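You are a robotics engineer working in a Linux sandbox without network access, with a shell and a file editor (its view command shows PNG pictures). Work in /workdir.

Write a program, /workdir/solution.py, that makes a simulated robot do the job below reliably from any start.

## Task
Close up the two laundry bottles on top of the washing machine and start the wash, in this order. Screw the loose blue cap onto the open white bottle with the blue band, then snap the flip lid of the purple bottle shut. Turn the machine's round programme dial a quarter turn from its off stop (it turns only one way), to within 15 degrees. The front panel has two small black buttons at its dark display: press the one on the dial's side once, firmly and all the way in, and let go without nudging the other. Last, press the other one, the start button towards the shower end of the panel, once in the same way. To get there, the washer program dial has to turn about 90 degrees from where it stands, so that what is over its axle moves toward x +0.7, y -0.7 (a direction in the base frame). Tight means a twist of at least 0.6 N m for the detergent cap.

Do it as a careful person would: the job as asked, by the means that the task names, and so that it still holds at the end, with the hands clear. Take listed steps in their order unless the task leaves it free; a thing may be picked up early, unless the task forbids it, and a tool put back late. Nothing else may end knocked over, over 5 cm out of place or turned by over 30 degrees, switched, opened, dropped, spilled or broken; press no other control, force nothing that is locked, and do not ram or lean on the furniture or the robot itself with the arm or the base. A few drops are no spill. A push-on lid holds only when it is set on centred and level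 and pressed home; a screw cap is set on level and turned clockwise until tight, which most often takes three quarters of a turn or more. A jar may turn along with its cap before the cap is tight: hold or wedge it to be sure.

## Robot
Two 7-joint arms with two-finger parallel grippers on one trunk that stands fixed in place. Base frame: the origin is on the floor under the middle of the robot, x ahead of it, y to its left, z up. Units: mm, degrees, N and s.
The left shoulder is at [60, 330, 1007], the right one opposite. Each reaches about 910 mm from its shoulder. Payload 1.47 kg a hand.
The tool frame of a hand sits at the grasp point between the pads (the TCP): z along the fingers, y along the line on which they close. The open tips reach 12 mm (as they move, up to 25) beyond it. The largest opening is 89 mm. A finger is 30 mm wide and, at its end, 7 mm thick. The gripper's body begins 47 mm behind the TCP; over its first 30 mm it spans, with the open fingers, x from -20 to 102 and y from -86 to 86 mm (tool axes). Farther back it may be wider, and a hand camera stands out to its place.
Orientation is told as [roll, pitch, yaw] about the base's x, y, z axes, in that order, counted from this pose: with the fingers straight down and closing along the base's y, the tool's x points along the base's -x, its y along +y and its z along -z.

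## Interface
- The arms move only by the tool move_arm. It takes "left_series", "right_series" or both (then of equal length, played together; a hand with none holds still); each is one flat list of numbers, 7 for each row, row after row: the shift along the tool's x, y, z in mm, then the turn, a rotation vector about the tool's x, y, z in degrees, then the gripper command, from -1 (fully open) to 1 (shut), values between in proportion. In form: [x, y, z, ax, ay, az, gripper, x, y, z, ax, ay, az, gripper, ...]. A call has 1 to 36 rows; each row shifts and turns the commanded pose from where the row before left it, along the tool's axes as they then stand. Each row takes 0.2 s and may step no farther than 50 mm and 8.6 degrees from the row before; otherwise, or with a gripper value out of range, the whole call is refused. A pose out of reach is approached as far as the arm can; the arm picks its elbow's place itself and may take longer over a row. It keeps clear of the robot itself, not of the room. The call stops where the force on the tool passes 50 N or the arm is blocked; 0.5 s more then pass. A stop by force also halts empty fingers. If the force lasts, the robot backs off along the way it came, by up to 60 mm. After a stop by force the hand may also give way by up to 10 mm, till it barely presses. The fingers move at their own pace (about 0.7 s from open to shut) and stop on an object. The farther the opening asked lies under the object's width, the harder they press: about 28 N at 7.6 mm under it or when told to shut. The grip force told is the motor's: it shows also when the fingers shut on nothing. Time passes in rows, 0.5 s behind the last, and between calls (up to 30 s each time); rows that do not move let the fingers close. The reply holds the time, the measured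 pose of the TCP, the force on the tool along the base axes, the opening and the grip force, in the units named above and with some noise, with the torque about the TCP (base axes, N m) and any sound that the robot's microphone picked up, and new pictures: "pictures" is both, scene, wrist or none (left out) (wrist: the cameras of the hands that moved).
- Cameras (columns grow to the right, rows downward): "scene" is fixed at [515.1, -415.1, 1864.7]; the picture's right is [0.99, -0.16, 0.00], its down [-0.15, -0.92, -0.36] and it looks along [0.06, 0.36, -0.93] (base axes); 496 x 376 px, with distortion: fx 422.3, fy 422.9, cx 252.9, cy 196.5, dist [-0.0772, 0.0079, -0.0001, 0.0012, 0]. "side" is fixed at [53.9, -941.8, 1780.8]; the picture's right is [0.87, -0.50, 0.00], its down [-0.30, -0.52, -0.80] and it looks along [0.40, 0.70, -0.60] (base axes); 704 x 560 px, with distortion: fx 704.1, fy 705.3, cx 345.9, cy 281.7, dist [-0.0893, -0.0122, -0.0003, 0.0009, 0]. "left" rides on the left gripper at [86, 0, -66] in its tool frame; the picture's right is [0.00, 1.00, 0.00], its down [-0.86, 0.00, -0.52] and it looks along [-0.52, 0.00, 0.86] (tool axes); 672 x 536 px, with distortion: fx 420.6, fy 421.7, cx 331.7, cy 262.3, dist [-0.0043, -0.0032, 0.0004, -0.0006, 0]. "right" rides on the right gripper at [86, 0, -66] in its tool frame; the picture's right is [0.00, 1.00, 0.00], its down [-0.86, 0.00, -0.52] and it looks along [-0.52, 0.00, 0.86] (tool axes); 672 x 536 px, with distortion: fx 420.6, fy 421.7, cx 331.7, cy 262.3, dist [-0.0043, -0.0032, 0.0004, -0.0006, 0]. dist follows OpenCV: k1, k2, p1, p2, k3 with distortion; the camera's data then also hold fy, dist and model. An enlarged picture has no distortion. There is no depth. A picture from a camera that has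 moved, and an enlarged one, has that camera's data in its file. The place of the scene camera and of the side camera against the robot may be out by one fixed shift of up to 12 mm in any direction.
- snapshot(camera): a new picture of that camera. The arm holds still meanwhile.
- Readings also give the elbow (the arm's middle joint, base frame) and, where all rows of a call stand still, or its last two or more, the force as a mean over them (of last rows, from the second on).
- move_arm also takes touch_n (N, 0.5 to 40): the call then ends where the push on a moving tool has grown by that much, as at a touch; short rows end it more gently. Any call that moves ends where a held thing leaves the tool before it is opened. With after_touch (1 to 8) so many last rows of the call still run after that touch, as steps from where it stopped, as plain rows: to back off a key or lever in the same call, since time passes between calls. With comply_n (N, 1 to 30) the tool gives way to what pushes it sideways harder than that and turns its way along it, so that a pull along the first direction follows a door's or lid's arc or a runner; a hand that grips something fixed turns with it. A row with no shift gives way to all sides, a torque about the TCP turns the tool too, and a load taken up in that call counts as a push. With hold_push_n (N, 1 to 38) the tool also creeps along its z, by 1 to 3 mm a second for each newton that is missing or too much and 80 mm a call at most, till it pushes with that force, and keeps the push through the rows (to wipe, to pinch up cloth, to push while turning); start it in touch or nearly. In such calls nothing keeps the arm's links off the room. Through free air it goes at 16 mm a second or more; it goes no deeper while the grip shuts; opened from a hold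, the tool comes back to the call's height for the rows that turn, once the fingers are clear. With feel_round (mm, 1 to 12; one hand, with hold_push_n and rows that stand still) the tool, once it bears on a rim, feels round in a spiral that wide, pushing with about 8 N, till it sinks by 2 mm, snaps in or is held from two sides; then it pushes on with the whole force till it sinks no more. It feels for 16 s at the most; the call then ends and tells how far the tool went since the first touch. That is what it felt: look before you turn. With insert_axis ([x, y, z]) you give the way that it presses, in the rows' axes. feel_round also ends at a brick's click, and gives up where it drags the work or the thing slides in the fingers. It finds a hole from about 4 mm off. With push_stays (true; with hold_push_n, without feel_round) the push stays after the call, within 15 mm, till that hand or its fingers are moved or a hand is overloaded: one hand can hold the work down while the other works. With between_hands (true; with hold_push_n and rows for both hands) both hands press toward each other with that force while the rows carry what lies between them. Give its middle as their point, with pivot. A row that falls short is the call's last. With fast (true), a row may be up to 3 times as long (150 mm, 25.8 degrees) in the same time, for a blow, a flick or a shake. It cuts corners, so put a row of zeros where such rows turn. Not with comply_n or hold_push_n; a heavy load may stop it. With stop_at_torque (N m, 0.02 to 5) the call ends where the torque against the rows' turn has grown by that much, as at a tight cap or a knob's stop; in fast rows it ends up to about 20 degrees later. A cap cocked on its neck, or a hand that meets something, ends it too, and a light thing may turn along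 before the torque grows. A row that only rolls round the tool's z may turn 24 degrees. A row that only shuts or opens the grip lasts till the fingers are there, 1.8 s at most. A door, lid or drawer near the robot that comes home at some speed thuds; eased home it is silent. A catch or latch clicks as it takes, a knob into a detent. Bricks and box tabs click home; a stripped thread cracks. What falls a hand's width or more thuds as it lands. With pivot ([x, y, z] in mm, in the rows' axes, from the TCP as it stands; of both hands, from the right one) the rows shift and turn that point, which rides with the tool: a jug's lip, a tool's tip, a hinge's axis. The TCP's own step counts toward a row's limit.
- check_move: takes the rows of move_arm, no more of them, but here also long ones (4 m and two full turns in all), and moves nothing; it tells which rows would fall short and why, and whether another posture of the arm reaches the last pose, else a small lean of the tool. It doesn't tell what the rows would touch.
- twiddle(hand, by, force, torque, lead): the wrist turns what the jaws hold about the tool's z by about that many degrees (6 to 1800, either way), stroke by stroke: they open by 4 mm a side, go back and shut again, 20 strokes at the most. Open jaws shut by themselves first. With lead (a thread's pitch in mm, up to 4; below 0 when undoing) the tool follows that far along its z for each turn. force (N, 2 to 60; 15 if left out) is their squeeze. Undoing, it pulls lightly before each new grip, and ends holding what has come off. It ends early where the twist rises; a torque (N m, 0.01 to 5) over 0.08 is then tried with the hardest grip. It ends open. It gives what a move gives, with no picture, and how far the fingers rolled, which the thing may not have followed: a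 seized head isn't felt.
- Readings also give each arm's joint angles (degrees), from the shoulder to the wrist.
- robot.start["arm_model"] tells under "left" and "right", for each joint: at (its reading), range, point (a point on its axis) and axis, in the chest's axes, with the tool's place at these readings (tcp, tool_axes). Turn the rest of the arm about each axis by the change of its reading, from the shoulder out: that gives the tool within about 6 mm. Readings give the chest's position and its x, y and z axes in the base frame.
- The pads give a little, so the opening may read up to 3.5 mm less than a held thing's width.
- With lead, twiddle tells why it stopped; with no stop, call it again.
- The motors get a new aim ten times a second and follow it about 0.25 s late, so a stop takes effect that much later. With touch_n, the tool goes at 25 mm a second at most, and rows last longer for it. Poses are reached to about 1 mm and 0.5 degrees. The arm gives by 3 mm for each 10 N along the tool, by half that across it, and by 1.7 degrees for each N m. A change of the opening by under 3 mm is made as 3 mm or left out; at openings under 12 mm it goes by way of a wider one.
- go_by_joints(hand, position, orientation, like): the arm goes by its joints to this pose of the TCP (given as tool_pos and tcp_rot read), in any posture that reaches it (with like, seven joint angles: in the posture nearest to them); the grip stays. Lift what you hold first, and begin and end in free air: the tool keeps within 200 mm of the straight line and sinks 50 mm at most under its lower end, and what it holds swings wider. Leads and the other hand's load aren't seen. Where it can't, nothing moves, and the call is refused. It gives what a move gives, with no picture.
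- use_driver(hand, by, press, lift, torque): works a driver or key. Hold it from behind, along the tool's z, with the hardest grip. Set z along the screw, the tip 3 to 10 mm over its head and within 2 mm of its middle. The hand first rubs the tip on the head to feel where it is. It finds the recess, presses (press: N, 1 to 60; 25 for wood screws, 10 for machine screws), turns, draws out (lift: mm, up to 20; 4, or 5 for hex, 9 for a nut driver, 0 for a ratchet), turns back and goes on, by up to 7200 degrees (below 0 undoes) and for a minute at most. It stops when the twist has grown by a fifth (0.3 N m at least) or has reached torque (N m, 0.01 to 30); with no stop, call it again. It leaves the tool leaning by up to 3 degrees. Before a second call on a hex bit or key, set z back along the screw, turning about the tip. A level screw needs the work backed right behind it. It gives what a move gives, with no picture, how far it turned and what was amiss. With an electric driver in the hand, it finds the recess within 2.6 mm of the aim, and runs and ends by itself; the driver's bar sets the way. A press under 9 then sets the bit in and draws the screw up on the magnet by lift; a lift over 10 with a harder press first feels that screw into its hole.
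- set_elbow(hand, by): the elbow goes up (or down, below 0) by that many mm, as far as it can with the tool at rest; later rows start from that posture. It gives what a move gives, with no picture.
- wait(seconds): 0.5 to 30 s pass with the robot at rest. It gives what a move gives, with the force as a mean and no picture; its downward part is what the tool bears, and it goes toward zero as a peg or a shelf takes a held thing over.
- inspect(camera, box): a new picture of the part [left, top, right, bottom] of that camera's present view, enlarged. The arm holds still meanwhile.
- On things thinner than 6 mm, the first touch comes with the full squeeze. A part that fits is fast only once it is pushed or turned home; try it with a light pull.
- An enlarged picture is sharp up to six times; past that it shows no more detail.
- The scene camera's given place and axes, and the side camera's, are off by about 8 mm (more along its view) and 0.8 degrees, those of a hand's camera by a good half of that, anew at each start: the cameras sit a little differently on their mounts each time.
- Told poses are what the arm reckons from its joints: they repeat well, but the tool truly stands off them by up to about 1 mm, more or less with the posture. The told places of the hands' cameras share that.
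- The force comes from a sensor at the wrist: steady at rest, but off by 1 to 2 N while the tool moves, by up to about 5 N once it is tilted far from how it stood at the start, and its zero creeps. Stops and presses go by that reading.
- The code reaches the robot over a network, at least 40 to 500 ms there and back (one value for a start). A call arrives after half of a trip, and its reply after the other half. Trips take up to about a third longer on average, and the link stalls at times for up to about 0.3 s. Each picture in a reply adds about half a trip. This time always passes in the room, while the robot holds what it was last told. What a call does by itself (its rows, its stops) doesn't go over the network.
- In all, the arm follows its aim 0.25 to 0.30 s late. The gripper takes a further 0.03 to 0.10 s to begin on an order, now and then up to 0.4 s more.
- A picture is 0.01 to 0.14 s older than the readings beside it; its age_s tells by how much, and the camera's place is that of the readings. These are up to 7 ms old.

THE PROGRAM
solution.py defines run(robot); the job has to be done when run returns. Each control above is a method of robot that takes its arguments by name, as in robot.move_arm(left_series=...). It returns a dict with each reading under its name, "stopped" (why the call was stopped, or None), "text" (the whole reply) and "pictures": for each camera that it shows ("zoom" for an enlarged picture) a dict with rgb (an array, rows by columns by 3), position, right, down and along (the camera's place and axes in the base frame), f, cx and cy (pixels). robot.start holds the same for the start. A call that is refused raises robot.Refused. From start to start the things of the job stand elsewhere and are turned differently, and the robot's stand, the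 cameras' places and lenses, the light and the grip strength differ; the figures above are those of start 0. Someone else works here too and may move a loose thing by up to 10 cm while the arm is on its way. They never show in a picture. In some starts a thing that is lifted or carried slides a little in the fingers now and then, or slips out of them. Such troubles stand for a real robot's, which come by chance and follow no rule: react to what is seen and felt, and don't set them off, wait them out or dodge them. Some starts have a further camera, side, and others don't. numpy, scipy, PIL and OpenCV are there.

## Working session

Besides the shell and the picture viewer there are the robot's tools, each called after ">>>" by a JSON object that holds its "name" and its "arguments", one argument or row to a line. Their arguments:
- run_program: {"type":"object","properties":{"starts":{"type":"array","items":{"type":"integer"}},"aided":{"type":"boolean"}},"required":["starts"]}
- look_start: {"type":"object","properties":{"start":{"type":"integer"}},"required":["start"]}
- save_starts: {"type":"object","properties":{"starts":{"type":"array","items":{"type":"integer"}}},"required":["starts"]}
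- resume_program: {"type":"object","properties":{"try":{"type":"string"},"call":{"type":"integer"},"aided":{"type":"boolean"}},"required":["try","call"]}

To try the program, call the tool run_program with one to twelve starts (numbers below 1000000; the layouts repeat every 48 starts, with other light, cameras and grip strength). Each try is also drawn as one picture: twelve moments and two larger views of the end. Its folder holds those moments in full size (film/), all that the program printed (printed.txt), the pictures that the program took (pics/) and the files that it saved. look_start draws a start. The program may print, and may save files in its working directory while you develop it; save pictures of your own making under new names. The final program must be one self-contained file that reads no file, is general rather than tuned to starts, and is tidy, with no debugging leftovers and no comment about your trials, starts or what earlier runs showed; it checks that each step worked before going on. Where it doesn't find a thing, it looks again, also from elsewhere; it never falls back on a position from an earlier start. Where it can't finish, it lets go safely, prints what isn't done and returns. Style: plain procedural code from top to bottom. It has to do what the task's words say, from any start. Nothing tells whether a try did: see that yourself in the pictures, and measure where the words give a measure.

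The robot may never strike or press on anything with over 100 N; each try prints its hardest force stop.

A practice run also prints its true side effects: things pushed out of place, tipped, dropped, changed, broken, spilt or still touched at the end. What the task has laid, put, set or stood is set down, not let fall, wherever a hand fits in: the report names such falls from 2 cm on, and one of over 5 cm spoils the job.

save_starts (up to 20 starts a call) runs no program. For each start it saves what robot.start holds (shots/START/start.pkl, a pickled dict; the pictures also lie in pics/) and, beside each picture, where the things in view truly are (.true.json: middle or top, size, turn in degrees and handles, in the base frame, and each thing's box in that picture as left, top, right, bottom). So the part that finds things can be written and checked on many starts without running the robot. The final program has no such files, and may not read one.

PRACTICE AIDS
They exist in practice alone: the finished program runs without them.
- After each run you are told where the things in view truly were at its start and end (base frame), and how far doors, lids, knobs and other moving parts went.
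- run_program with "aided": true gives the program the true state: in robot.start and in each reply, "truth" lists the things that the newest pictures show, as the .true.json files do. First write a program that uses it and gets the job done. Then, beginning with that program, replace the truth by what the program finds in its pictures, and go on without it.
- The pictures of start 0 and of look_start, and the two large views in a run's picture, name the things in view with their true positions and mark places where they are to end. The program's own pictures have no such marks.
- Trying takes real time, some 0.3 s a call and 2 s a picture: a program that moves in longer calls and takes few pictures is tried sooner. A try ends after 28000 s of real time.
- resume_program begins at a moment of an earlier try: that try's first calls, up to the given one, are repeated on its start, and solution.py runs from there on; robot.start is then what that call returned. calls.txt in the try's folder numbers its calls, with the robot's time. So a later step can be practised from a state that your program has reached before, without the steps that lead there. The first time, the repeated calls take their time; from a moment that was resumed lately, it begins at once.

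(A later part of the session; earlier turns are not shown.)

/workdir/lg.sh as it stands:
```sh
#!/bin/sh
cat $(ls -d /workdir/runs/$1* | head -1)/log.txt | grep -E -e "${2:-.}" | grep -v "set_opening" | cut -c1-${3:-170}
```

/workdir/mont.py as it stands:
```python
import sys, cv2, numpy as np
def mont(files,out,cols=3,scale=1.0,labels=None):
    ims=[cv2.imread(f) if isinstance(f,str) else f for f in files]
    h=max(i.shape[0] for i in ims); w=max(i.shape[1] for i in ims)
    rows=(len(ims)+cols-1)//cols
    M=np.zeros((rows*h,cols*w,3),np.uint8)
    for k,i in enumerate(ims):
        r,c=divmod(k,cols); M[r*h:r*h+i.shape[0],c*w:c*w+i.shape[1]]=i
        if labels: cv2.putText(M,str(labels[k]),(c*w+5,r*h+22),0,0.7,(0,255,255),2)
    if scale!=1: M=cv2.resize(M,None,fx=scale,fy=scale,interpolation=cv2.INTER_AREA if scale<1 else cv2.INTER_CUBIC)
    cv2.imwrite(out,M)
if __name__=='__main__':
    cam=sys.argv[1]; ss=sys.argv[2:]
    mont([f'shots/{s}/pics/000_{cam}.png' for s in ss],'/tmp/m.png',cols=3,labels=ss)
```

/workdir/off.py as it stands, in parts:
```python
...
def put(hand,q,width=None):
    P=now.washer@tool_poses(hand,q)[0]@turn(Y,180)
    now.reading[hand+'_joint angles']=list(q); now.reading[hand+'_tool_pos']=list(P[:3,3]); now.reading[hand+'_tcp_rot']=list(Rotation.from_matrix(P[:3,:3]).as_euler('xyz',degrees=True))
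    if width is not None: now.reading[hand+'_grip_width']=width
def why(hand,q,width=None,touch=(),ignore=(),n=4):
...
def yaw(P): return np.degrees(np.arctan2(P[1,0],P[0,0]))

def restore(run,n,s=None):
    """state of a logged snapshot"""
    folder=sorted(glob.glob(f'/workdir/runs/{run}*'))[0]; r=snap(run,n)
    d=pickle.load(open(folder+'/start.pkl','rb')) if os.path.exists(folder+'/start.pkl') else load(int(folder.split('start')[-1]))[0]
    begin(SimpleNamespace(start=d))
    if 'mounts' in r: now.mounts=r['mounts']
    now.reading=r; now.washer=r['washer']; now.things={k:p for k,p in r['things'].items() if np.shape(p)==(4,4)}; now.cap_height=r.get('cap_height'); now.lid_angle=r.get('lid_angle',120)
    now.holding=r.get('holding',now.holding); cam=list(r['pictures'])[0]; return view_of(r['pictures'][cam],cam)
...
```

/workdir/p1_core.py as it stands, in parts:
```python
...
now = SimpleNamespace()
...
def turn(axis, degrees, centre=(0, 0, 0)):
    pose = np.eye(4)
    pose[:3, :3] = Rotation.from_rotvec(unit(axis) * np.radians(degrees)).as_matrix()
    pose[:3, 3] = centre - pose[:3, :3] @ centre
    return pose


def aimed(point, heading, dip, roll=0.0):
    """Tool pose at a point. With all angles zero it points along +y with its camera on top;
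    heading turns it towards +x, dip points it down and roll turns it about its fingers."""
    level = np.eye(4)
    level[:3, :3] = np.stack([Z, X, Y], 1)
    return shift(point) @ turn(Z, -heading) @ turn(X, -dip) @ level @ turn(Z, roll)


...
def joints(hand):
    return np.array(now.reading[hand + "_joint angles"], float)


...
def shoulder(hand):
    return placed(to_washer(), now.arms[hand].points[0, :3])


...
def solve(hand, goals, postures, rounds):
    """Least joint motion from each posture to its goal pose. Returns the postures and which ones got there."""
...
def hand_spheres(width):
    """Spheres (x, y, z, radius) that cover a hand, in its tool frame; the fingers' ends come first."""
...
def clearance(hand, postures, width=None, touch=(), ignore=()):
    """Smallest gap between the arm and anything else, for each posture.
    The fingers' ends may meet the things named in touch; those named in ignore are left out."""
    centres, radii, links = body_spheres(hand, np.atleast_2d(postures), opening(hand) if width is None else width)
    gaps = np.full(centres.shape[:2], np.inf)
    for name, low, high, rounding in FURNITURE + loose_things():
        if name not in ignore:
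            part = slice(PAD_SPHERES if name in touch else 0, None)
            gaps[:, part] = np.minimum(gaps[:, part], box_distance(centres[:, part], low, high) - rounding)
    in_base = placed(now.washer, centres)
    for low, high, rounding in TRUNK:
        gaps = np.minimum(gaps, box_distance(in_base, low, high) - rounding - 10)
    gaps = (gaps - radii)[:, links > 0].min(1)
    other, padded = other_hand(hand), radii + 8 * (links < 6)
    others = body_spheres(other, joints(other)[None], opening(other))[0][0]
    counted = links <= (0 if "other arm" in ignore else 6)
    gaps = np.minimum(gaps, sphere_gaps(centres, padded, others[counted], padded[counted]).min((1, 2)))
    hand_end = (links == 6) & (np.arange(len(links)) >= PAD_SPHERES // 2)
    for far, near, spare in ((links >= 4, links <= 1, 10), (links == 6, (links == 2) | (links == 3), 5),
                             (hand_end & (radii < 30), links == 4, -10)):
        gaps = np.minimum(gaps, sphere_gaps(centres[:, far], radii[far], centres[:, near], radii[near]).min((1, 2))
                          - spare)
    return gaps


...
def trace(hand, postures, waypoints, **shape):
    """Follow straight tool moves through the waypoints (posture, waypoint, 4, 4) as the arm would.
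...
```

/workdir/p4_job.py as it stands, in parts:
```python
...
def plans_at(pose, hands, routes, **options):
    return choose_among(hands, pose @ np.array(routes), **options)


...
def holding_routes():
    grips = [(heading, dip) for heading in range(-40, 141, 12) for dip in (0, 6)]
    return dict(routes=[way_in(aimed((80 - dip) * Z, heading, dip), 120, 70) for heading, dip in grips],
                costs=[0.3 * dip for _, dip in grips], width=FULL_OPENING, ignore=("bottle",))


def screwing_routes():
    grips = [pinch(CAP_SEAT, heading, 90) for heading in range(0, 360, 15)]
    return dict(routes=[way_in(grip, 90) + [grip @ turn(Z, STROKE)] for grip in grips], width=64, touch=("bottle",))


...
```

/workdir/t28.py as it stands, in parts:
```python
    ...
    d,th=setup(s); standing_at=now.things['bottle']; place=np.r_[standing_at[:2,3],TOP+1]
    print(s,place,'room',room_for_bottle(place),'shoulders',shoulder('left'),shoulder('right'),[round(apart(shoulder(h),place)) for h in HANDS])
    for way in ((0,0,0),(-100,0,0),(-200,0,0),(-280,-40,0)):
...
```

>>> {"name": "run_program", "arguments": {
  "starts": [14405,14457,14506,14557,14606,14655,14704,14754,14803,14855,14904,14953]
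}}

```text
start 14405: the program ran to its end; ended at 348 s after 204 calls; force stops 0; side effects: none; picture: runs/029_start14405/film.png
truly, at the start (base frame, mm): detergent bottle middle [643.0, 221.0, 945.0], turned -164.0 degrees; wool wash flip lid middle [843.0, 9.0, 1098.0], turned to 120.0 degrees (shut 0.0, open 150.0); washer program dial middle [625.0, -78.0, 783.0], turned to 0.0 degrees (shut 0.0, open 310.0); washer temperature button middle [731.0, -162.0, 758.0], slid to -0.0 (shut 0.0, open 3.0); washer start button middle [811.0, -242.0, 758.0], slid to -0.0 (shut 0.0, open 3.0)
truly, at the end (base frame, mm): detergent bottle middle [645.0, 219.0, 945.0], turned -166.0 degrees; wool wash flip lid middle [820.0, -14.0, 1087.0], turned to -0.0 degrees (shut 0.0, open 150.0); washer program dial middle [625.0, -78.0, 783.0], turned to 90.0 degrees (shut 0.0, open 310.0); washer temperature button middle [731.0, -162.0, 758.0], slid to -0.0 (shut 0.0, open 3.0); washer start button middle [811.0, -242.0, 758.0], slid to -0.0 (shut 0.0, open 3.0); wool wash middle [820.0, -14.0, 967.0], turned -45.0 degrees; washer door middle [634.0, -71.0, 495.0], turned to 0.0 degrees (shut 0.0, open 125.0); scent bead jar middle [972.0, -18.0, 917.0], turned -135.0 degrees; jar lid middle [972.0, -18.0, 991.0], turned -135.0 degrees
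truly, parts that move: wool wash flip lid turns from 0 (shut) to 150 (open) degrees: 120 at the start, -0 to 120 on the way, -0 at the end; washer program dial turns from 0 (shut) to 310 (open) degrees: 0 at the start, 0 to 90 on the way, 90 at the end; washer temperature button slides from 0 (shut) to 3 (open) mm: -0 at the start, -0 to 2.9 on the way, -0 at the end; washer start button slides from 0 (shut) to 3 (open) mm: -0 at the start, -0 to 2.9 on the way, -0 at the end; detergent drawer slides from 0 (shut) to 170 (open) mm: 0 at the start, 0 to 0 on the way, 0 at the end; washer door turns from 0 (shut) to 125 (open) degrees: 0 at the start, 0 to 0 on the way, 0 at the end; left tall cabinet door turns from 0 (shut) to 105 (open) degrees: 0 at the start, 0 to 0 on the way, 0 at the end
All done.

start 14457: the program ran to its end; ended at 239 s after 138 calls; force stops 0; side effects: none; picture: runs/029_start14457/film.png
truly, at the start (base frame, mm): detergent bottle middle [604.0, 243.0, 945.0], turned 54.0 degrees; wool wash flip lid middle [808.0, -27.0, 1098.0], turned to 120.0 degrees (shut 0.0, open 150.0); washer program dial middle [589.0, -113.0, 783.0], turned to 0.0 degrees (shut 0.0, open 310.0); washer temperature button middle [696.0, -198.0, 758.0], slid to -0.0 (shut 0.0, open 3.0); washer start button middle [776.0, -278.0, 758.0], slid to -0.0 (shut 0.0, open 3.0)
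truly, at the end (base frame, mm): detergent bottle middle [606.0, 244.0, 945.0], turned 56.0 degrees; wool wash flip lid middle [808.0, -27.0, 1098.0], turned to 120.0 degrees (shut 0.0, open 150.0); washer program dial middle [589.0, -113.0, 783.0], turned to 0.0 degrees (shut 0.0, open 310.0); washer temperature button middle [696.0, -198.0, 758.0], slid to -0.0 (shut 0.0, open 3.0); washer start button middle [776.0, -278.0, 758.0], slid to -0.0 (shut 0.0, open 3.0); detergent cap middle [606.0, 244.0, 1036.0], turned -114.0 degrees; detergent drawer middle [514.0, 111.0, 764.0], slid to 0.0 (shut 0.0, open 170.0); toilet roll middle [738.0, 369.0, 929.0], turned -135.0 degrees; toilet roll middle [831.0, 282.0, 929.0], turned -88.0 degrees; toilet roll middle [827.0, 276.0, 1027.0], turned -41.0 degrees; toilet roll middle [821.0, 282.0, 1172.0], turned -72.0 degrees; toilet roll middle [909.0, 197.0, 929.0], turned 6.0 degrees; wool wash middle [785.0, -49.0, 966.0], turned -45.0 degrees; toilet roll middle [914.0, 199.0, 1027.0], turned 53.0 degrees
truly, parts that move: wool wash flip lid turns from 0 (shut) to 150 (open) degrees: 120 at the start, 120 to 120 on the way, 120 at the end; washer program dial turns from 0 (shut) to 310 (open) degrees: 0 at the start, 0 to 0 on the way, 0 at the end; washer temperature button slides from 0 (shut) to 3 (open) mm: -0 at the start, -0 to -0 on the way, -0 at the end; washer start button slides from 0 (shut) to 3 (open) mm: -0 at the start, -0 to -0 on the way, -0 at the end; detergent drawer slides from 0 (shut) to 170 (open) mm: 0 at the start, 0 to 0 on the way, 0 at the end; left tall cabinet door turns from 0 (shut) to 105 (open) degrees: 0 at the start, 0 to 0 on the way, 0 at the end
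Trouble: the arms find no clear way there
Trouble: the arms find no clear way there
Trouble: the arms find no clear way there
Trouble: the arms find no clear way there
Trouble: the arms find no clear way there
Trouble: the arms find no clear way there
Trouble: the arms find no clear way there
Trouble: the arms find no clear way there
Trouble: the arms find no clear way there
Not done: screw the cap on; shut the flip lid; put the white bottle back; turn the dial; press the temperature button; press the start button

start 14506: the program ran to its end; ended at 320 s after 167 calls; force stops 0; side effects: none; picture: runs/029_start14506/film.png
truly, at the start (base frame, mm): detergent bottle middle [655.0, 116.0, 945.0], turned 105.0 degrees; wool wash flip lid middle [772.0, -62.0, 1098.0], turned to 120.0 degrees (shut 0.0, open 150.0); washer program dial middle [554.0, -149.0, 783.0], turned to 0.0 degrees (shut 0.0, open 310.0); washer temperature button middle [660.0, -233.0, 758.0], slid to -0.0 (shut 0.0, open 3.0); washer start button middle [740.0, -313.0, 758.0], slid to -0.0 (shut 0.0, open 3.0); toilet roll middle [786.0, 247.0, 1172.0], turned -72.0 degrees; detergent cap middle [601.0, -35.0, 861.0], turned -135.0 degrees; wool wash middle [750.0, -85.0, 966.0], turned -45.0 degrees; toilet roll middle [792.0, 240.0, 1027.0], turned -41.0 degrees; toilet roll middle [889.0, 152.0, 1172.0], turned -25.0 degrees
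truly, at the end (base frame, mm): detergent bottle middle [656.0, 116.0, 945.0], turned 100.0 degrees; wool wash flip lid middle [749.0, -85.0, 1087.0], turned to -0.0 degrees (shut 0.0, open 150.0); washer program dial middle [554.0, -149.0, 783.0], turned to 90.3 degrees (shut 0.0, open 310.0); washer temperature button middle [660.0, -233.0, 758.0], slid to -0.0 (shut 0.0, open 3.0); washer start button middle [740.0, -313.0, 758.0], slid to -0.0 (shut 0.0, open 3.0); wool wash middle [750.0, -85.0, 967.0], turned -45.0 degrees; washer door middle [563.0, -142.0, 495.0], turned to 0.0 degrees (shut 0.0, open 125.0); scent bead jar middle [901.0, -89.0, 917.0], turned -135.0 degrees; jar lid middle [901.0, -89.0, 991.0], turned -135.0 degrees
truly, parts that move: wool wash flip lid turns from 0 (shut) to 150 (open) degrees: 120 at the start, -0 to 120 on the way, -0 at the end; washer program dial turns from 0 (shut) to 310 (open) degrees: 0 at the start, 0 to 90.3 on the way, 90.3 at the end; washer temperature button slides from 0 (shut) to 3 (open) mm: -0 at the start, -0 to 2.9 on the way, -0 at the end; washer start button slides from 0 (shut) to 3 (open) mm: -0 at the start, -0 to 2.9 on the way, -0 at the end; detergent drawer slides from 0 (shut) to 170 (open) mm: 0 at the start, 0 to 0 on the way, 0 at the end; left tall cabinet door turns from 0 (shut) to 105 (open) degrees: 0 at the start, 0 to 0 on the way, 0 at the end; washer door turns from 0 (shut) to 125 (open) degrees: 0 at the start, 0 to 0 on the way, 0 at the end
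All done.

start 14557: the program ran to its end; ended at 306 s after 157 calls; force stops 0; side effects: none; picture: runs/029_start14557/film.png
truly, at the start (base frame, mm): detergent bottle middle [669.0, -11.0, 945.0], turned 48.0 degrees; wool wash flip lid middle [737.0, -97.0, 1098.0], turned to 120.0 degrees (shut 0.0, open 150.0); washer program dial middle [519.0, -184.0, 783.0], turned to 0.0 degrees (shut 0.0, open 310.0); washer temperature button middle [625.0, -269.0, 758.0], slid to -0.0 (shut 0.0, open 3.0); washer start button middle [705.0, -348.0, 758.0], slid to -0.0 (shut 0.0, open 3.0); toilet roll middle [750.0, 212.0, 1172.0], turned -72.0 degrees; detergent cap middle [566.0, -71.0, 861.0], turned -135.0 degrees; wool wash middle [714.0, -120.0, 966.0], turned -45.0 degrees; toilet roll middle [757.0, 205.0, 1027.0], turned -41.0 degrees; toilet roll middle [854.0, 117.0, 1172.0], turned -25.0 degrees
truly, at the end (base frame, mm): detergent bottle middle [669.0, -13.0, 945.0], turned 45.0 degrees; wool wash flip lid middle [714.0, -120.0, 1087.0], turned to -0.0 degrees (shut 0.0, open 150.0); washer program dial middle [519.0, -184.0, 783.0], turned to 89.5 degrees (shut 0.0, open 310.0); washer temperature button middle [625.0, -269.0, 758.0], slid to -0.0 (shut 0.0, open 3.0); washer start button middle [705.0, -348.0, 758.0], slid to -0.0 (shut 0.0, open 3.0); detergent cap middle [669.0, -13.0, 1032.0], turned -107.0 degrees; wool wash middle [714.0, -120.0, 967.0], turned -45.0 degrees; toilet roll middle [750.0, 212.0, 1172.0], turned -72.0 degrees; toilet roll middle [757.0, 205.0, 1027.0], turned -41.0 degrees; toilet roll middle [844.0, 128.0, 1027.0], turned 53.0 degrees; toilet roll middle [854.0, 117.0, 1172.0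], turned -25.0 degrees; toilet roll middle [760.0, 211.0, 929.0], turned -88.0 degrees; toilet roll middle [839.0, 126.0, 929.0], turned 6.0 degrees; toilet roll middle [921.0, 42.0, 1027.0], turned 147.0 degrees; jar lid middle [866.0, -124.0, 991.0], turned -135.0 degrees; toilet roll middle [667.0, 299.0, 929.0], turned -135.0 degrees
truly, parts that move: wool wash flip lid turns from 0 (shut) to 150 (open) degrees: 120 at the start, -0 to 120 on the way, -0 at the end; washer program dial turns from 0 (shut) to 310 (open) degrees: 0 at the start, 0 to 89.6 on the way, 89.5 at the end; washer temperature button slides from 0 (shut) to 3 (open) mm: -0 at the start, -0 to 2.9 on the way, -0 at the end; washer start button slides from 0 (shut) to 3 (open) mm: -0 at the start, -0 to 2.9 on the way, -0 at the end; detergent drawer slides from 0 (shut) to 170 (open) mm: 0 at the start, 0 to 0 on the way, 0 at the end; washer door turns from 0 (shut) to 125 (open) degrees: 0 at the start, 0 to 0 on the way, 0 at the end
All done.

start 14606: the program ran to its end; ended at 237 s after 121 calls; force stops 0; side effects: none; picture: runs/029_start14606/film.png
truly, at the start (base frame, mm): detergent bottle middle [504.0, 40.0, 945.0], turned 19.0 degrees; wool wash flip lid middle [737.0, -97.0, 1098.0], turned to 120.0 degrees (shut 0.0, open 150.0); washer program dial middle [519.0, -184.0, 783.0], turned to 0.0 degrees (shut 0.0, open 310.0); washer temperature button middle [625.0, -269.0, 758.0], slid to -0.0 (shut 0.0, open 3.0); washer start button middle [705.0, -349.0, 758.0], slid to -0.0 (shut 0.0, open 3.0); toilet roll middle [750.0, 211.0, 1172.0], turned -72.0 degrees; toilet roll middle [757.0, 205.0, 1027.0], turned -41.0 degrees;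 detergent cap middle [566.0, -71.0, 861.0], turned -135.0 degrees; toilet roll middle [854.0, 117.0, 1172.0], turned -25.0 degrees; wool wash middle [714.0, -120.0, 966.0], turned -45.0 degrees; left tall cabinet door middle [668.0, 184.0, 1586.0], turned to 0.0 degrees (shut 0.0, open 105.0); toilet roll middle [844.0, 128.0, 1027.0], turned 53.0 degrees; toilet roll middle [668.0, 298.0, 929.0], turned -135.0 degrees
truly, at the end (base frame, mm): detergent bottle middle [505.0, 41.0, 945.0], turned 16.0 degrees; wool wash flip lid middle [714.0, -121.0, 1087.0], turned to -0.0 degrees (shut 0.0, open 150.0); washer program dial middle [519.0, -184.0, 783.0], turned to 90.8 degrees (shut 0.0, open 310.0); washer temperature button middle [625.0, -269.0, 758.0], slid to -0.0 (shut 0.0, open 3.0); washer start button middle [705.0, -349.0, 758.0], slid to -0.0 (shut 0.0, open 3.0); detergent cap middle [505.0, 41.0, 1032.0], turned -122.0 degrees; wool wash middle [714.0, -120.0, 967.0], turned -45.0 degrees; toilet roll middle [854.0, 117.0, 1172.0], turned -25.0 degrees; jar lid middle [866.0, -124.0, 991.0], turned -135.0 degrees; toilet roll middle [750.0, 211.0, 1172.0], turned -72.0 degrees; toilet roll middle [844.0, 128.0, 1027.0], turned 53.0 degrees; toilet roll middle [921.0, 42.0, 1027.0], turned 147.0 degrees; toilet roll middle [757.0, 205.0, 1027.0], turned -41.0 degrees; scent bead jar middle [866.0, -124.0, 917.0], turned -135.0 degrees; toilet roll middle [839.0, 126.0, 929.0], turned 6.0 degrees; toilet roll middle [1005.0, -41.0, 1027.0], turned -119.0 degrees
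truly, parts that move: wool wash flip lid turns from 0 (shut) to 150 (open) degrees: 120 at the start, -0 to 120 on the way, -0 at the end; washer program dial turns from 0 (shut) to 310 (open) degrees: 0 at the start, 0 to 90.8 on the way, 90.8 at the end; washer temperature button slides from 0 (shut) to 3 (open) mm: -0 at the start, -0 to 2.9 on the way, -0 at the end; washer start button slides from 0 (shut) to 3 (open) mm: -0 at the start, -0 to 2.9 on the way, -0 at the end; left tall cabinet door turns from 0 (shut) to 105 (open) degrees: 0 at the start, 0 to 0 on the way, 0 at the end; detergent drawer slides from 0 (shut) to 170 (open) mm: 0 at the start, 0 to 0 on the way, 0 at the end; washer door turns from 0 (shut) to 125 (open) degrees: 0 at the start, 0 to 0 on the way, 0 at the end
All done.

start 14655: the program ran to its end; ended at 317 s after 184 calls; force stops 0; side effects: none; picture: runs/029_start14655/film.png
truly, at the start (base frame, mm): detergent bottle middle [701.0, 66.0, 945.0], turned 39.0 degrees; wool wash flip lid middle [843.0, -62.0, 1098.0], turned to 120.0 degrees (shut 0.0, open 150.0); washer program dial middle [625.0, -149.0, 783.0], turned to 0.0 degrees (shut 0.0, open 310.0); washer temperature button middle [731.0, -233.0, 758.0], slid to -0.0 (shut 0.0, open 3.0); washer start button middle [811.0, -313.0, 758.0], slid to -0.0 (shut 0.0, open 3.0); detergent cap middle [672.0, -35.0, 861.0], turned -135.0 degrees; toilet roll middle [856.0, 247.0, 1172.0], turned -72.0 degrees
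truly, at the end (base frame, mm): detergent bottle middle [701.0, 67.0, 945.0], turned 32.0 degrees; wool wash flip lid middle [820.0, -85.0, 1087.0], turned to -0.0 degrees (shut 0.0, open 150.0); washer program dial middle [625.0, -149.0, 783.0], turned to 89.3 degrees (shut 0.0, open 310.0); washer temperature button middle [731.0, -233.0, 758.0], slid to -0.0 (shut 0.0, open 3.0); washer start button middle [811.0, -313.0, 758.0], slid to -0.0 (shut 0.0, open 3.0); detergent cap middle [701.0, 67.0, 1032.0], turned -162.0 degrees; wool wash middle [820.0, -85.0, 966.0], turned -45.0 degrees; toilet roll middle [863.0, 241.0, 1027.0], turned -41.0 degrees; toilet roll middle [856.0, 247.0, 1172.0], turned -72.0 degrees; detergent drawer middle [550.0, 75.0, 764.0], slid to 0.0 (shut 0.0, open 170.0); toilet roll middle [950.0, 163.0, 1027.0], turned 53.0 degrees; toilet roll middle [866.0, 247.0, 929.0], turned -88.0 degrees; toilet roll middle [774.0, 334.0, 929.0], turned -135.0 degrees; toilet roll middle [960.0, 153.0, 1172.0], turned -25.0 degrees; toilet roll middle [945.0, 161.0, 929.0], turned 6.0 degrees; jar lid middle [972.0, -89.0, 991.0], turned -135.0 degrees
truly, parts that move: wool wash flip lid turns from 0 (shut) to 150 (open) degrees: 120 at the start, -0 to 120 on the way, -0 at the end; washer program dial turns from 0 (shut) to 310 (open) degrees: 0 at the start, 0 to 89.3 on the way, 89.3 at the end; washer temperature button slides from 0 (shut) to 3 (open) mm: -0 at the start, -0 to 2.8 on the way, -0 at the end; washer start button slides from 0 (shut) to 3 (open) mm: -0 at the start, -0 to 2.8 on the way, -0 at the end; detergent drawer slides from 0 (shut) to 170 (open) mm: 0 at the start, 0 to 0 on the way, 0 at the end; washer door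 turns from 0 (shut) to 125 (open) degrees: 0 at the start, 0 to 0 on the way, 0 at the end
All done.

start 14704: the program ran to its end; ended at 367 s after 179 calls; force stops 0; side effects: none; picture: runs/029_start14704/film.png
truly, at the start (base frame, mm): detergent bottle middle [648.0, 262.0, 945.0], turned 4.0 degrees; wool wash flip lid middle [843.0, 9.0, 1098.0], turned to 120.0 degrees (shut 0.0, open 150.0); washer program dial middle [625.0, -78.0, 783.0], turned to 0.0 degrees (shut 0.0, open 310.0); washer temperature button middle [731.0, -162.0, 758.0], slid to -0.0 (shut 0.0, open 3.0); washer start button middle [811.0, -242.0, 758.0], slid to -0.0 (shut 0.0, open 3.0)
truly, at the end (base frame, mm): detergent bottle middle [649.0, 261.0, 945.0], turned 2.0 degrees; wool wash flip lid middle [820.0, -14.0, 1087.0], turned to -0.0 degrees (shut 0.0, open 150.0); washer program dial middle [625.0, -78.0, 783.0], turned to 89.9 degrees (shut 0.0, open 310.0); washer temperature button middle [731.0, -162.0, 758.0], slid to -0.0 (shut 0.0, open 3.0); washer start button middle [811.0, -242.0, 758.0], slid to -0.0 (shut 0.0, open 3.0); wool wash middle [820.0, -14.0, 967.0], turned -45.0 degrees; washer door middle [634.0, -71.0, 495.0], turned to 0.0 degrees (shut 0.0, open 125.0); scent bead jar middle [972.0, -18.0, 917.0], turned -135.0 degrees
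truly, parts that move: wool wash flip lid turns from 0 (shut) to 150 (open) degrees: 120 at the start, -0 to 120 on the way, -0 at the end; washer program dial turns from 0 (shut) to 310 (open) degrees: 0 at the start, 0 to 89.9 on the way, 89.9 at the end; washer temperature button slides from 0 (shut) to 3 (open) mm: -0 at the start, -0 to 2.9 on the way, -0 at the end; washer start button slides from 0 (shut) to 3 (open) mm: -0 at the start, -0 to 3 on the way, -0 at the end; detergent drawer slides from 0 (shut) to 170 (open) mm: 0 at the start, 0 to 0 on the way, 0 at the end; washer door turns from 0 (shut) to 125 (open) degrees: 0 at the start, 0 to 0 on the way, 0 at the end
All done.

start 14754: the program ran to its end; ended at 109 s after 71 calls; force stops 0; side effects: none; picture: runs/029_start14754/film.png
truly, at the start (base frame, mm): detergent bottle middle [795.0, 89.0, 945.0], turned 38.0 degrees; wool wash flip lid middle [843.0, -62.0, 1098.0], turned to 120.0 degrees (shut 0.0, open 150.0); washer program dial middle [625.0, -149.0, 783.0], turned to 0.0 degrees (shut 0.0, open 310.0); washer temperature button middle [731.0, -233.0, 758.0], slid to -0.0 (shut 0.0, open 3.0); washer start button middle [811.0, -313.0, 758.0], slid to -0.0 (shut 0.0, open 3.0); half flush button middle [473.0, 851.0, 1014.0], slid to -0.0 (shut 0.0, open 6.0)
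truly, at the end (base frame, mm): detergent bottle middle [602.0, 150.0, 945.0], turned 33.0 degrees; wool wash flip lid middle [843.0, -62.0, 1098.0], turned to 120.0 degrees (shut 0.0, open 150.0); washer program dial middle [625.0, -149.0, 783.0], turned to 0.0 degrees (shut 0.0, open 310.0); washer temperature button middle [731.0, -233.0, 758.0], slid to -0.0 (shut 0.0, open 3.0); washer start button middle [811.0, -313.0, 758.0], slid to -0.0 (shut 0.0, open 3.0); detergent cap middle [746.0, -70.0, 861.0], turned -145.0 degrees; wool wash middle [820.0, -85.0, 966.0], turned -45.0 degrees; detergent drawer middle [550.0, 75.0, 764.0], slid to 0.0 (shut 0.0, open 170.0); scent bead jar middle [972.0, -89.0, 917.0], turned -135.0 degrees; jar lid middle [972.0, -89.0, 991.0], turned -135.0 degrees; toilet roll middle [945.0, 161.0, 929.0], turned 6.0 degrees; toilet roll middle [866.0, 247.0, 929.0], turned -88.0 degrees; toilet roll middle [863.0, 241.0, 1027.0], turned -41.0 degrees; toilet roll middle [950.0, 163.0, 1027.0], turned 53.0 degrees; toilet roll middle [1026.0, 79.0, 929.0], turned 100.0 degrees; toilet roll middle [774.0, 334.0, 929.0], turned -135.0 degrees
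truly, parts that move: wool wash flip lid turns from 0 (shut) to 150 (open) degrees: 120 at the start, 120 to 120 on the way, 120 at the end; washer program dial turns from 0 (shut) to 310 (open) degrees: 0 at the start, 0 to 0 on the way, 0 at the end; washer temperature button slides from 0 (shut) to 3 (open) mm: -0 at the start, -0 to -0 on the way, -0 at the end; washer start button slides from 0 (shut) to 3 (open) mm: -0 at the start, -0 to -0 on the way, -0 at the end; half flush button slides from 0 (shut) to 6 (open) mm: -0 at the start, -0 to -0 on the way, -0 at the end; detergent drawer slides from 0 (shut) to 170 (open) mm: 0 at the start, 0 to 0 on the way, 0 at the end; left tall cabinet door turns from 0 (shut) to 105 (open) degrees: 0 at the start, 0 to 0 on the way, 0 at the end
Trouble: the cap has slipped out of the fingers
Trouble: the arms find no clear way there
Trouble: the arms find no clear way there
Trouble: the arms find no clear way there
Trouble: the arms find no clear way there
Trouble: the arms find no clear way there
Trouble: the arms find no clear way there
Trouble: the arms find no clear way there
Trouble: the arms find no clear way there
Not done: screw the cap on; shut the flip lid; put the white bottle back; turn the dial; press the temperature button; press the start button

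start 14803: the program ran to its end; ended at 329 s after 182 calls; force stops 0; side effects: none; picture: runs/029_start14803/film.png
truly, at the start (base frame, mm): detergent bottle middle [756.0, 134.0, 945.0], turned -168.0 degrees; wool wash flip lid middle [843.0, 9.0, 1098.0], turned to 120.0 degrees (shut 0.0, open 150.0); washer program dial middle [625.0, -78.0, 783.0], turned to 0.0 degrees (shut 0.0, open 310.0); washer temperature button middle [731.0, -163.0, 758.0], slid to -0.0 (shut 0.0, open 3.0); washer start button middle [811.0, -243.0, 758.0], slid to -0.0 (shut 0.0, open 3.0)
truly, at the end (base frame, mm): detergent bottle middle [752.0, 131.0, 945.0], turned -168.0 degrees; wool wash flip lid middle [820.0, -14.0, 1087.0], turned to -0.0 degrees (shut 0.0, open 150.0); washer program dial middle [625.0, -78.0, 783.0], turned to 90.1 degrees (shut 0.0, open 310.0); washer temperature button middle [731.0, -163.0, 758.0], slid to -0.0 (shut 0.0, open 3.0); washer start button middle [811.0, -243.0, 758.0], slid to -0.0 (shut 0.0, open 3.0); wool wash middle [820.0, -14.0, 966.0], turned -45.0 degrees; washer door middle [634.0, -71.0, 495.0], turned to 0.0 degrees (shut 0.0, open 125.0); scent bead jar middle [972.0, -18.0, 917.0], turned -135.0 degrees
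truly, parts that move: wool wash flip lid turns from 0 (shut) to 150 (open) degrees: 120 at the start, -0 to 120 on the way, -0 at the end; washer program dial turns from 0 (shut) to 310 (open) degrees: 0 at the start, 0 to 90.1 on the way, 90.1 at the end; washer temperature button slides from 0 (shut) to 3 (open) mm: -0 at the start, -0 to 2.9 on the way, -0 at the end; washer start button slides from 0 (shut) to 3 (open) mm: -0 at the start, -0 to 2.9 on the way, -0 at the end; detergent drawer slides from 0 (shut) to 170 (open) mm: 0 at the start, 0 to 0 on the way, 0 at the end; washer door turns from 0 (shut) to 125 (open) degrees: 0 at the start, 0 to 0 on the way, 0 at the end
All done.

start 14855: the program ran to its end; ended at 362 s after 163 calls; force stops 0; side effects: none; picture: runs/029_start14855/film.png
truly, at the start (base frame, mm): detergent bottle middle [655.0, 188.0, 945.0], turned -94.0 degrees; wool wash flip lid middle [808.0, -27.0, 1098.0], turned to 120.0 degrees (shut 0.0, open 150.0); washer program dial middle [589.0, -113.0, 783.0], turned to 0.0 degrees (shut 0.0, open 310.0); washer temperature button middle [696.0, -198.0, 758.0], slid to -0.0 (shut 0.0, open 3.0); washer start button middle [776.0, -278.0, 758.0], slid to -0.0 (shut 0.0, open 3.0); half flush button middle [437.0, 886.0, 1014.0], slid to -0.0 (shut 0.0, open 6.0)
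truly, at the end (base frame, mm): detergent bottle middle [655.0, 187.0, 945.0], turned -95.0 degrees; wool wash flip lid middle [785.0, -50.0, 1087.0], turned to -0.0 degrees (shut 0.0, open 150.0); washer program dial middle [589.0, -113.0, 783.0], turned to 89.8 degrees (shut 0.0, open 310.0); washer temperature button middle [696.0, -198.0, 758.0], slid to -0.0 (shut 0.0, open 3.0); washer start button middle [776.0, -278.0, 758.0], slid to -0.0 (shut 0.0, open 3.0); wool wash middle [785.0, -49.0, 967.0], turned -45.0 degrees; washer door middle [598.0, -106.0, 495.0], turned to 0.0 degrees (shut 0.0, open 125.0); scent bead jar middle [936.0, -54.0, 917.0], turned -135.0 degrees
truly, parts that move: wool wash flip lid turns from 0 (shut) to 150 (open) degrees: 120 at the start, -0 to 120 on the way, -0 at the end; washer program dial turns from 0 (shut) to 310 (open) degrees: 0 at the start, 0 to 89.8 on the way, 89.8 at the end; washer temperature button slides from 0 (shut) to 3 (open) mm: -0 at the start, -0 to 2.9 on the way, -0 at the end; washer start button slides from 0 (shut) to 3 (open) mm: -0 at the start, -0 to 2.9 on the way, -0 at the end; half flush button slides from 0 (shut) to 6 (open) mm: -0 at the start, -0 to -0 on the way, -0 at the end; detergent drawer slides from 0 (shut) to 170 (open) mm: 0 at the start, 0 to 0 on the way, 0 at the end; washer door turns from 0 (shut) to 125 (open) degrees: 0 at the start, 0 to 0 on the way, 0 at the end
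All done.

start 14904: the program ran to its end; ended at 308 s after 157 calls; force stops 0; side effects: none; picture: runs/029_start14904/film.png
truly, at the start (base frame, mm): detergent bottle middle [564.0, 35.0, 945.0], turned 112.0 degrees; wool wash flip lid middle [808.0, -97.0, 1098.0], turned to 120.0 degrees (shut 0.0, open 150.0); washer program dial middle [589.0, -184.0, 783.0], turned to 0.0 degrees (shut 0.0, open 310.0); washer temperature button middle [696.0, -269.0, 758.0], slid to -0.0 (shut 0.0, open 3.0); washer start button middle [776.0, -348.0, 758.0], slid to -0.0 (shut 0.0, open 3.0)
truly, at the end (base frame, mm): detergent bottle middle [563.0, 38.0, 945.0], turned 108.0 degrees; wool wash flip lid middle [785.0, -120.0, 1087.0], turned to -0.0 degrees (shut 0.0, open 150.0); washer program dial middle [589.0, -184.0, 783.0], turned to 89.4 degrees (shut 0.0, open 310.0); washer temperature button middle [696.0, -269.0, 758.0], slid to -0.0 (shut 0.0, open 3.0); washer start button middle [776.0, -348.0, 758.0], slid to -0.0 (shut 0.0, open 3.0); wool wash middle [785.0, -120.0, 967.0], turned -45.0 degrees; washer door middle [598.0, -177.0, 495.0], turned to 0.0 degrees (shut 0.0, open 125.0); scent bead jar middle [936.0, -124.0, 917.0], turned -135.0 degrees
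truly, parts that move: wool wash flip lid turns from 0 (shut) to 150 (open) degrees: 120 at the start, -0 to 120 on the way, -0 at the end; washer program dial turns from 0 (shut) to 310 (open) degrees: 0 at the start, 0 to 89.4 on the way, 89.4 at the end; washer temperature button slides from 0 (shut) to 3 (open) mm: -0 at the start, -0 to 2.9 on the way, -0 at the end; washer start button slides from 0 (shut) to 3 (open) mm: -0 at the start, -0 to 2.9 on the way, -0 at the end; detergent drawer slides from 0 (shut) to 170 (open) mm: 0 at the start, 0 to 0 on the way, 0 at the end; washer door turns from 0 (shut) to 125 (open) degrees: 0 at the start, 0 to 0 on the way, 0 at the end
All done.

start 14953: the program ran to its end; ended at 237 s after 138 calls; force stops 0; side effects: none; picture: runs/029_start14953/film.png
truly, at the start (base frame, mm): detergent bottle middle [249.0, 424.0, 945.0], turned 23.0 degrees; wool wash flip lid middle [590.0, 502.0, 1098.0], turned to 120.0 degrees (shut 0.0, open 150.0); washer program dial middle [497.0, 286.0, 783.0], turned to 0.0 degrees (shut 0.0, open 310.0); washer temperature button middle [632.0, 302.0, 758.0], slid to -0.0 (shut 0.0, open 3.0); washer start button middle [745.0, 302.0, 758.0], slid to -0.0 (shut 0.0, open 3.0); toilet roll middle [381.0, 730.0, 1172.0], turned -27.0 degrees; toilet roll middle [390.0, 730.0, 1027.0], turned 4.0 degrees; detergent cap middle [450.0, 400.0, 861.0], turned -90.0 degrees; toilet roll middle [521.0, 737.0, 1172.0], turned 20.0 degrees; wool wash middle [590.0, 470.0, 966.0], turned 0.0 degrees; left tall cabinet door middle [342.0, 652.0, 1586.0], turned to 0.0 degrees (shut 0.0, open 105.0); toilet roll middle [506.0, 737.0, 1027.0], turned 98.0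 degrees; toilet roll middle [261.0, 733.0, 929.0], turned -90.0 degrees
truly, at the end (base frame, mm): detergent bottle middle [248.0, 424.0, 945.0], turned 22.0 degrees; wool wash flip lid middle [590.0, 469.0, 1087.0], turned to -0.0 degrees (shut 0.0, open 150.0); washer program dial middle [497.0, 286.0, 783.0], turned to 90.2 degrees (shut 0.0, open 310.0); washer temperature button middle [632.0, 302.0, 758.0], slid to -0.0 (shut 0.0, open 3.0); washer start button middle [745.0, 302.0, 758.0], slid to -0.0 (shut 0.0, open 3.0); wool wash middle [590.0, 470.0, 967.0], turned 0.0 degrees; washer door middle [498.0, 298.0, 495.0], turned to 0.0 degrees (shut 0.0, open 125.0); scent bead jar middle [700.0, 574.0, 917.0], turned -90.0 degrees; jar lid middle [700.0, 574.0, 991.0], turned -90.0 degrees
truly, parts that move: wool wash flip lid turns from 0 (shut) to 150 (open) degrees: 120 at the start, -0 to 120 on the way, -0 at the end; washer program dial turns from 0 (shut) to 310 (open) degrees: 0 at the start, 0 to 90.2 on the way, 90.2 at the end; washer temperature button slides from 0 (shut) to 3 (open) mm: -0 at the start, -0 to 2.9 on the way, -0 at the end; washer start button slides from 0 (shut) to 3 (open) mm: -0 at the start, -0 to 2.9 on the way, -0 at the end; left tall cabinet door turns from 0 (shut) to 105 (open) degrees: 0 at the start, 0 to 0 on the way, 0 at the end; detergent drawer slides from 0 (shut) to 170 (open) mm: 0 at the start, 0 to 0 on the way, 0 at the end; washer door turns from 0 (shut) to 125 (open) degrees: 0 at the start, 0 to 0 on the way, 0 at the end
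All done.
```

```bash
cd /workdir; for s in 14457 14754; do echo "=== $s"; ./lg.sh 029_start$s "Trouble|see#|go |SLIP|screw_cap|carry|pick_cap" 140 | uniq -c | cut -c5-150 | head -48; done
```

```text
=== 14457
  1    go right True head10 dip29 gap96 res55 score42 calls1 cpu0.0
  1    see#2 bottle 0.96 [-242.6  244.7  850. ] yaw0.0
  1    see#2 cap 1.00 [-47.1  96.4 850. ] yaw0.0
  1    see#2 purple 0.94 [ 93.1 165.8 850. ] yaw-1.3
  1    go left True head110 dip75 gap28 res72 score32 calls1 cpu0.1
  1    see#4 cap 1.00 [-49.8  94.7 850. ] yaw0.0
  1 #5 t16 pick_cap/approach  l p[-63.   99.1 923.8] F[-0.1 -0.2  0.2] Tz0.01 w88.9  
  1    see#6 cap 1.00 [-49.1  93.8 850. ] yaw0.0
  1 #11 t26 bring_cap_over_neck/pick_cap  l p[-52.3  94.7 940.6] F[-0.6 -0.4  0. ] Tz0.02 w42.9  
  1    go left True head90 dip75 gap20 res70 score39 calls1 cpu0.1
  1    see#13 bottle 1.00 [-245.4  243.1  850. ] yaw0.0
  1    see#15 bottle 1.00 [-245.1  242.8  850. ] yaw0.0
  1 #16 t36 screw_cap/set_cap_on  l p[-247.8  242.4 1080.6] F[-0.7 -0.4  0. ] Tz0.03 w42.9  
  1 #17 t39 screw_cap/set_cap_on {'touch_n': 3} l p[-248.2  242.9 1056.1] F[-0.8 -0.6  0.5] Tz0.03 w42.9  STOP stopped in row 15 (left hand): th
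  1    go right True head56 dip6 gap23 res41 score29 calls16 cpu0.2
  1    see#37 bottle 1.00 [-241.8  244.1  850. ] yaw0.0
  1 #38 t69 screw_cap/approach  r p[-300.3  205.1  930.4] F[-5.3 -1.3  0.8] Tz-0.25 w88.9  
  1    see#39 bottle 1.00 [-242.   244.1  850. ] yaw0.0
  1 #40 t74 screw_cap/take {'touch_n': 6} r p[-241.8  243.7  924.1] F[-5.4 -1.1  0.8] Tz-0.29 w88.9  
  1 Trouble: the arms find no clear way there
  1    go right True head56 dip6 gap21 res41 score39 calls1 cpu0.0
  1    see#48 bottle 1.00 [-241.9  244.   850. ] yaw0.0
  1 #49 t88 screw_cap/approach  r p[-299.5  205.3  931.6] F[-5.8 -1.4  0.6] Tz-0.28 w88.9  
  1    see#50 bottle 1.00 [-242.1  244.   850. ] yaw0.0
  1 #51 t92 screw_cap/take {'touch_n': 6} r p[-242.6  243.5  923.6] F[-5.2 -1.5  0.2] Tz-0.22 w88.9  
  1 Trouble: the arms find no clear way there
  1    go left True head25 dip29 gap105 res46 score41 calls1 cpu0.0
  1    see#59 bottle 0.87 [-247.4  242.9  850. ] yaw0.0
  1    see#59 purple 0.95 [ 86.3 158.6 850. ] yaw0.7
  1    go right True head56 dip6 gap24 res40 score40 calls1 cpu0.0
  1    see#61 bottle 1.00 [-241.6  244.1  850. ] yaw0.0
  1 #62 t112 screw_cap/approach  r p[-298.7  205.7  931.6] F[-5.5 -1.4  0.5] Tz-0.25 w88.9  
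  1    see#63 bottle 1.00 [-242.1  244.2  850. ] yaw0.0
  1 #64 t116 screw_cap/take {'touch_n': 6} r p[-242.7  243.   923.8] F[-5.4 -1.2  0.8] Tz-0.28 w88.9  
  1 Trouble: the arms find no clear way there
  1    go right True head56 dip6 gap21 res41 score39 calls1 cpu0.0
  1    see#72 bottle 1.00 [-241.5  244.7  850. ] yaw0.0
  1 #73 t130 screw_cap/approach  r p[-299.2  204.9  931.8] F[-5.2 -1.5  0.7] Tz-0.22 w88.9  
  1    see#74 bottle 1.00 [-241.5  244.5  850. ] yaw0.0
  1 #75 t135 screw_cap/take {'touch_n': 6} r p[-241.5  244.8  924.1] F[-5.4 -1.4  0.4] Tz-0.24 w88.9  
  1 Trouble: the arms find no clear way there
  1    go right True head56 dip6 gap21 res41 score39 calls1 cpu0.0
  1    see#83 bottle 1.00 [-241.4  245.   850. ] yaw0.0
  1 #84 t149 screw_cap/approach  r p[-299.3  206.5  931.2] F[-5.  -1.3  0.2] Tz-0.21 w88.9  
  1    see#85 bottle 1.00 [-241.7  245.   850. ] yaw0.0
  1 #86 t153 screw_cap/take {'touch_n': 6} r p[-242.2  244.6  924.8] F[-5.3 -1.2  0.7] Tz-0.26 w88.9  
  1 Trouble: the arms find no clear way there
  1    go left True head25 dip29 gap106 res45 score47 calls1 cpu0.0
=== 14754
  1    go right True head10 dip29 gap96 res59 score43 calls1 cpu0.0
  1    see#2 bottle 0.74 [-49.  269.6 850. ] yaw0.0
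  1    see#2 cap 1.00 [-48.   96.1 850. ] yaw0.0
  1    see#2 purple 0.96 [ 90.8 165.7 850. ] yaw-1.0
  1    go right True head6 dip30 gap48 res54 score42 calls1 cpu0.1
  1    see#4 bottle 1.00 [-52.5 269.8 850. ] yaw0.0
  1 #5 t17 carry_bottle/approach  r p[ -58.2  221.1 1071.3] F[-0.1  0.2 -0.1] Tz-0.01 w88.8  
  1    see#6 bottle 1.00 [-52.5 270.1 850. ] yaw0.0
  1 #8 t22 carry_bottle/take {'touch_n': 6} r p[ -53.2  260.4 1048.7] F[-0.  -0.1 -0.3] Tz0.00 w64.0  
  1 #10 t28 bring_bottle_in_reach/carry_bottle  r p[-233.3  166.2 1058.2] F[-0.3  0.1 -3.4] Tz-0.04 w35.7  
  1 #11 t30 bring_bottle_in_reach/carry_bottle {'touch_n': 6} r p[-233.5  166.8 1051.3] F[ 0.   0.7 -2.1] Tz0.01 w35.7  STOP stopped in row 8 (r
  1 #13 t33 carry_bottle/release  r p[-239.6  106.4 1086.1] F[ 0.1  0.3 -0.2] Tz0.02 w64.0  
  1    see#15 cap 0.96 [-51.5  95.2 850. ] yaw0.0
  1    see#15 bottle 1.00 [-232.8  176.9  850. ] yaw0.0
  1    go left False head30 dip75 gap28 res45 score30 calls0 cpu0.0
  1    go right True head-45 dip90 gap96 res52 score40 calls14 cpu0.1
  1    go left True head30 dip75 gap28 res45 score30 calls10 cpu0.3
  1    see#40 cap 0.90 [-52.4  94.4 850. ] yaw0.0
  1    see#40 bottle 0.45 none
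  1 #41 t64 pick_cap/approach  l p[-59.9  82.1 924.5] F[ 0.2  0.2 -0.3] Tz0.01 w88.8  
  1    see#42 cap 1.00 [-52.2  94.5 850. ] yaw0.0
  1 #47 SLIP  stopped in row 6 (left hand): the held thing left the tool; the commanded pose is now the measured one
  1 Trouble: the cap has slipped out of the fingers
  1    go right True head10 dip29 gap96 res60 score43 calls1 cpu0.0
  1    see#51 cap 0.70 [ 28.7 124.5 850. ] yaw0.0
  1 Trouble: the arms find no clear way there
  1    go right True head10 dip29 gap96 res60 score47 calls1 cpu0.0
  1    see#55 bottle 0.71 [-228.7  178.2  850. ] yaw0.0
  1    see#55 cap 1.00 [ 29.  124.9 850. ] yaw0.0
  1    see#55 purple 0.97 [ 91.1 165.9 850. ] yaw-0.8
  3 Trouble: the arms find no clear way there
  1    go right True head10 dip29 gap96 res60 score47 calls1 cpu0.0
  1    see#63 bottle 0.71 [-228.5  178.4  850. ] yaw0.0
  1    see#63 cap 1.00 [ 29.  124.9 850. ] yaw0.0
  1    see#63 purple 0.97 [ 91.  165.9 850. ] yaw-0.8
  4 Trouble: the arms find no clear way there
```

```bash
cd /workdir && export OMP_NUM_THREADS=1 OPENBLAS_NUM_THREADS=1 && cat > t41.py <<'EOF'
from off import *
restore('029_start14457', 39); B = now.things['bottle']
print('shoulders', shoulder('left'), shoulder('right'), 'right q', joints('right'), 'left q', joints('left'))
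hp = plans_at(B, ['right'], **holding_routes())
for p in hp: print('hold', p.entry, round(p.gap), round(p.score), round(yaw(p.route[0] @ turn(Y, -90))))
q, ok = solve('right', B @ aimed(74 * Z, 56, 6), joints('right')[None], 30); put('right', q[0], 80); print(ok, q)
free = plans_at(B, ['left'], **screwing_routes())
for p in free:
    qq, g, r = trace('left', p.entry[None], p.route[None, :3], **{**p.shape, 'ignore': ('other arm',)})
    print('screw', p.entry, round(p.gap), round(p.score), why('left', p.entry, n=2), why('left', qq[0], 64, ('bottle',), n=2))
now.holding['right'] = 'bottle'
print(len(plans_at(B, ['left'], **screwing_routes())), [round(p.gap) for p in plans_at(B, ['left'], least=0.1, **screwing_routes())])
print(len(hand_spheres(64)), now.arms['left'].links)
EOF
python t41.py
```

```text
shoulders [-688.5  -81.6 1007. ] [-221.8 -548.3 1007. ] right q [  52.    64.1   32.3   62.2 -115.4   91.7  118.3] left q [ 12.9   1.7 -10.3  89.7  10.7  77.6 -43.8]
hold [  55.1   62.3   33.7   65.1 -113.3   96.8  119.4] 21 39 34
hold [  55.2   62.3   33.6   65.1 -113.2   96.7  119.4] 21 39 34
hold [  53.1   63.4   37.7   65.5 -116.7   98.6  118.8] 21 39 34
hold [  57.1   61.3   29.8   65.  -110.2   95.   120. ] 21 39 34
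hold [  52.4   63.9   39.4   65.7 -118.1   99.5  118.5] 21 39 34
hold [  57.9   60.9   28.2   64.9 -109.    94.2  120.2] 21 39 34
[ True] [[  48.8   69.4   30.7   52.7 -117.9   84.3  114.8]]
screw [ -7.2  20.8  23.1  62.4  -8.1  98.3 -61.5] 21 36 [(12.6, 'shelves', 17, 6), (69.3, 'other', 8, 6)] [(-10.5, 'other', 8, 6), (20.9, 'bottle', 16, 6)]
screw [-27.   28.4  57.7  61.3 -24.2 101.6 -67.8] 20 35 [(23.5, 'shelves', 17, 6), (68.5, 'other', 8, 6)] [(-11.9, 'other', 8, 6), (20.8, 'bottle', 16, 6)]
screw [-26.3  27.7  56.   61.4 -23.2 101.3 -68.4] 21 35 [(23.5, 'shelves', 17, 6), (68.5, 'other', 8, 6)] [(-11.9, 'other', 8, 6), (20.8, 'bottle', 16, 6)]
screw [-13.3  22.2  32.7  62.  -11.9  98.9 -59.4] 21 35 [(12.6, 'shelves', 17, 6), (69.6, 'other', 8, 6)] [(-10.5, 'other', 8, 6), (20.9, 'bottle', 16, 6)]
screw [ -1.   20.1  14.2  62.3  -4.9  98.1 -63.3] 21 35 [(12.6, 'shelves', 17, 6), (69.4, 'other', 8, 6)] [(-10.5, 'other', 8, 6), (20.9, 'bottle', 16, 6)]
screw [ 11.7  19.7  -4.1  62.3   1.4  98.  -66.9] 21 33 [(12.6, 'shelves', 17, 6), (69.5, 'other', 8, 6)] [(-10.4, 'other', 8, 6), (20.9, 'bottle', 16, 6)]
0 [3, 3, 3, 3, 3, 3]
33 [0 0 0 0 1 1 1 1 1 2 2 2 2 3 3 3 3 3 3 3 3 4 4 4 4 4 4 5 5 5 5 5]
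```

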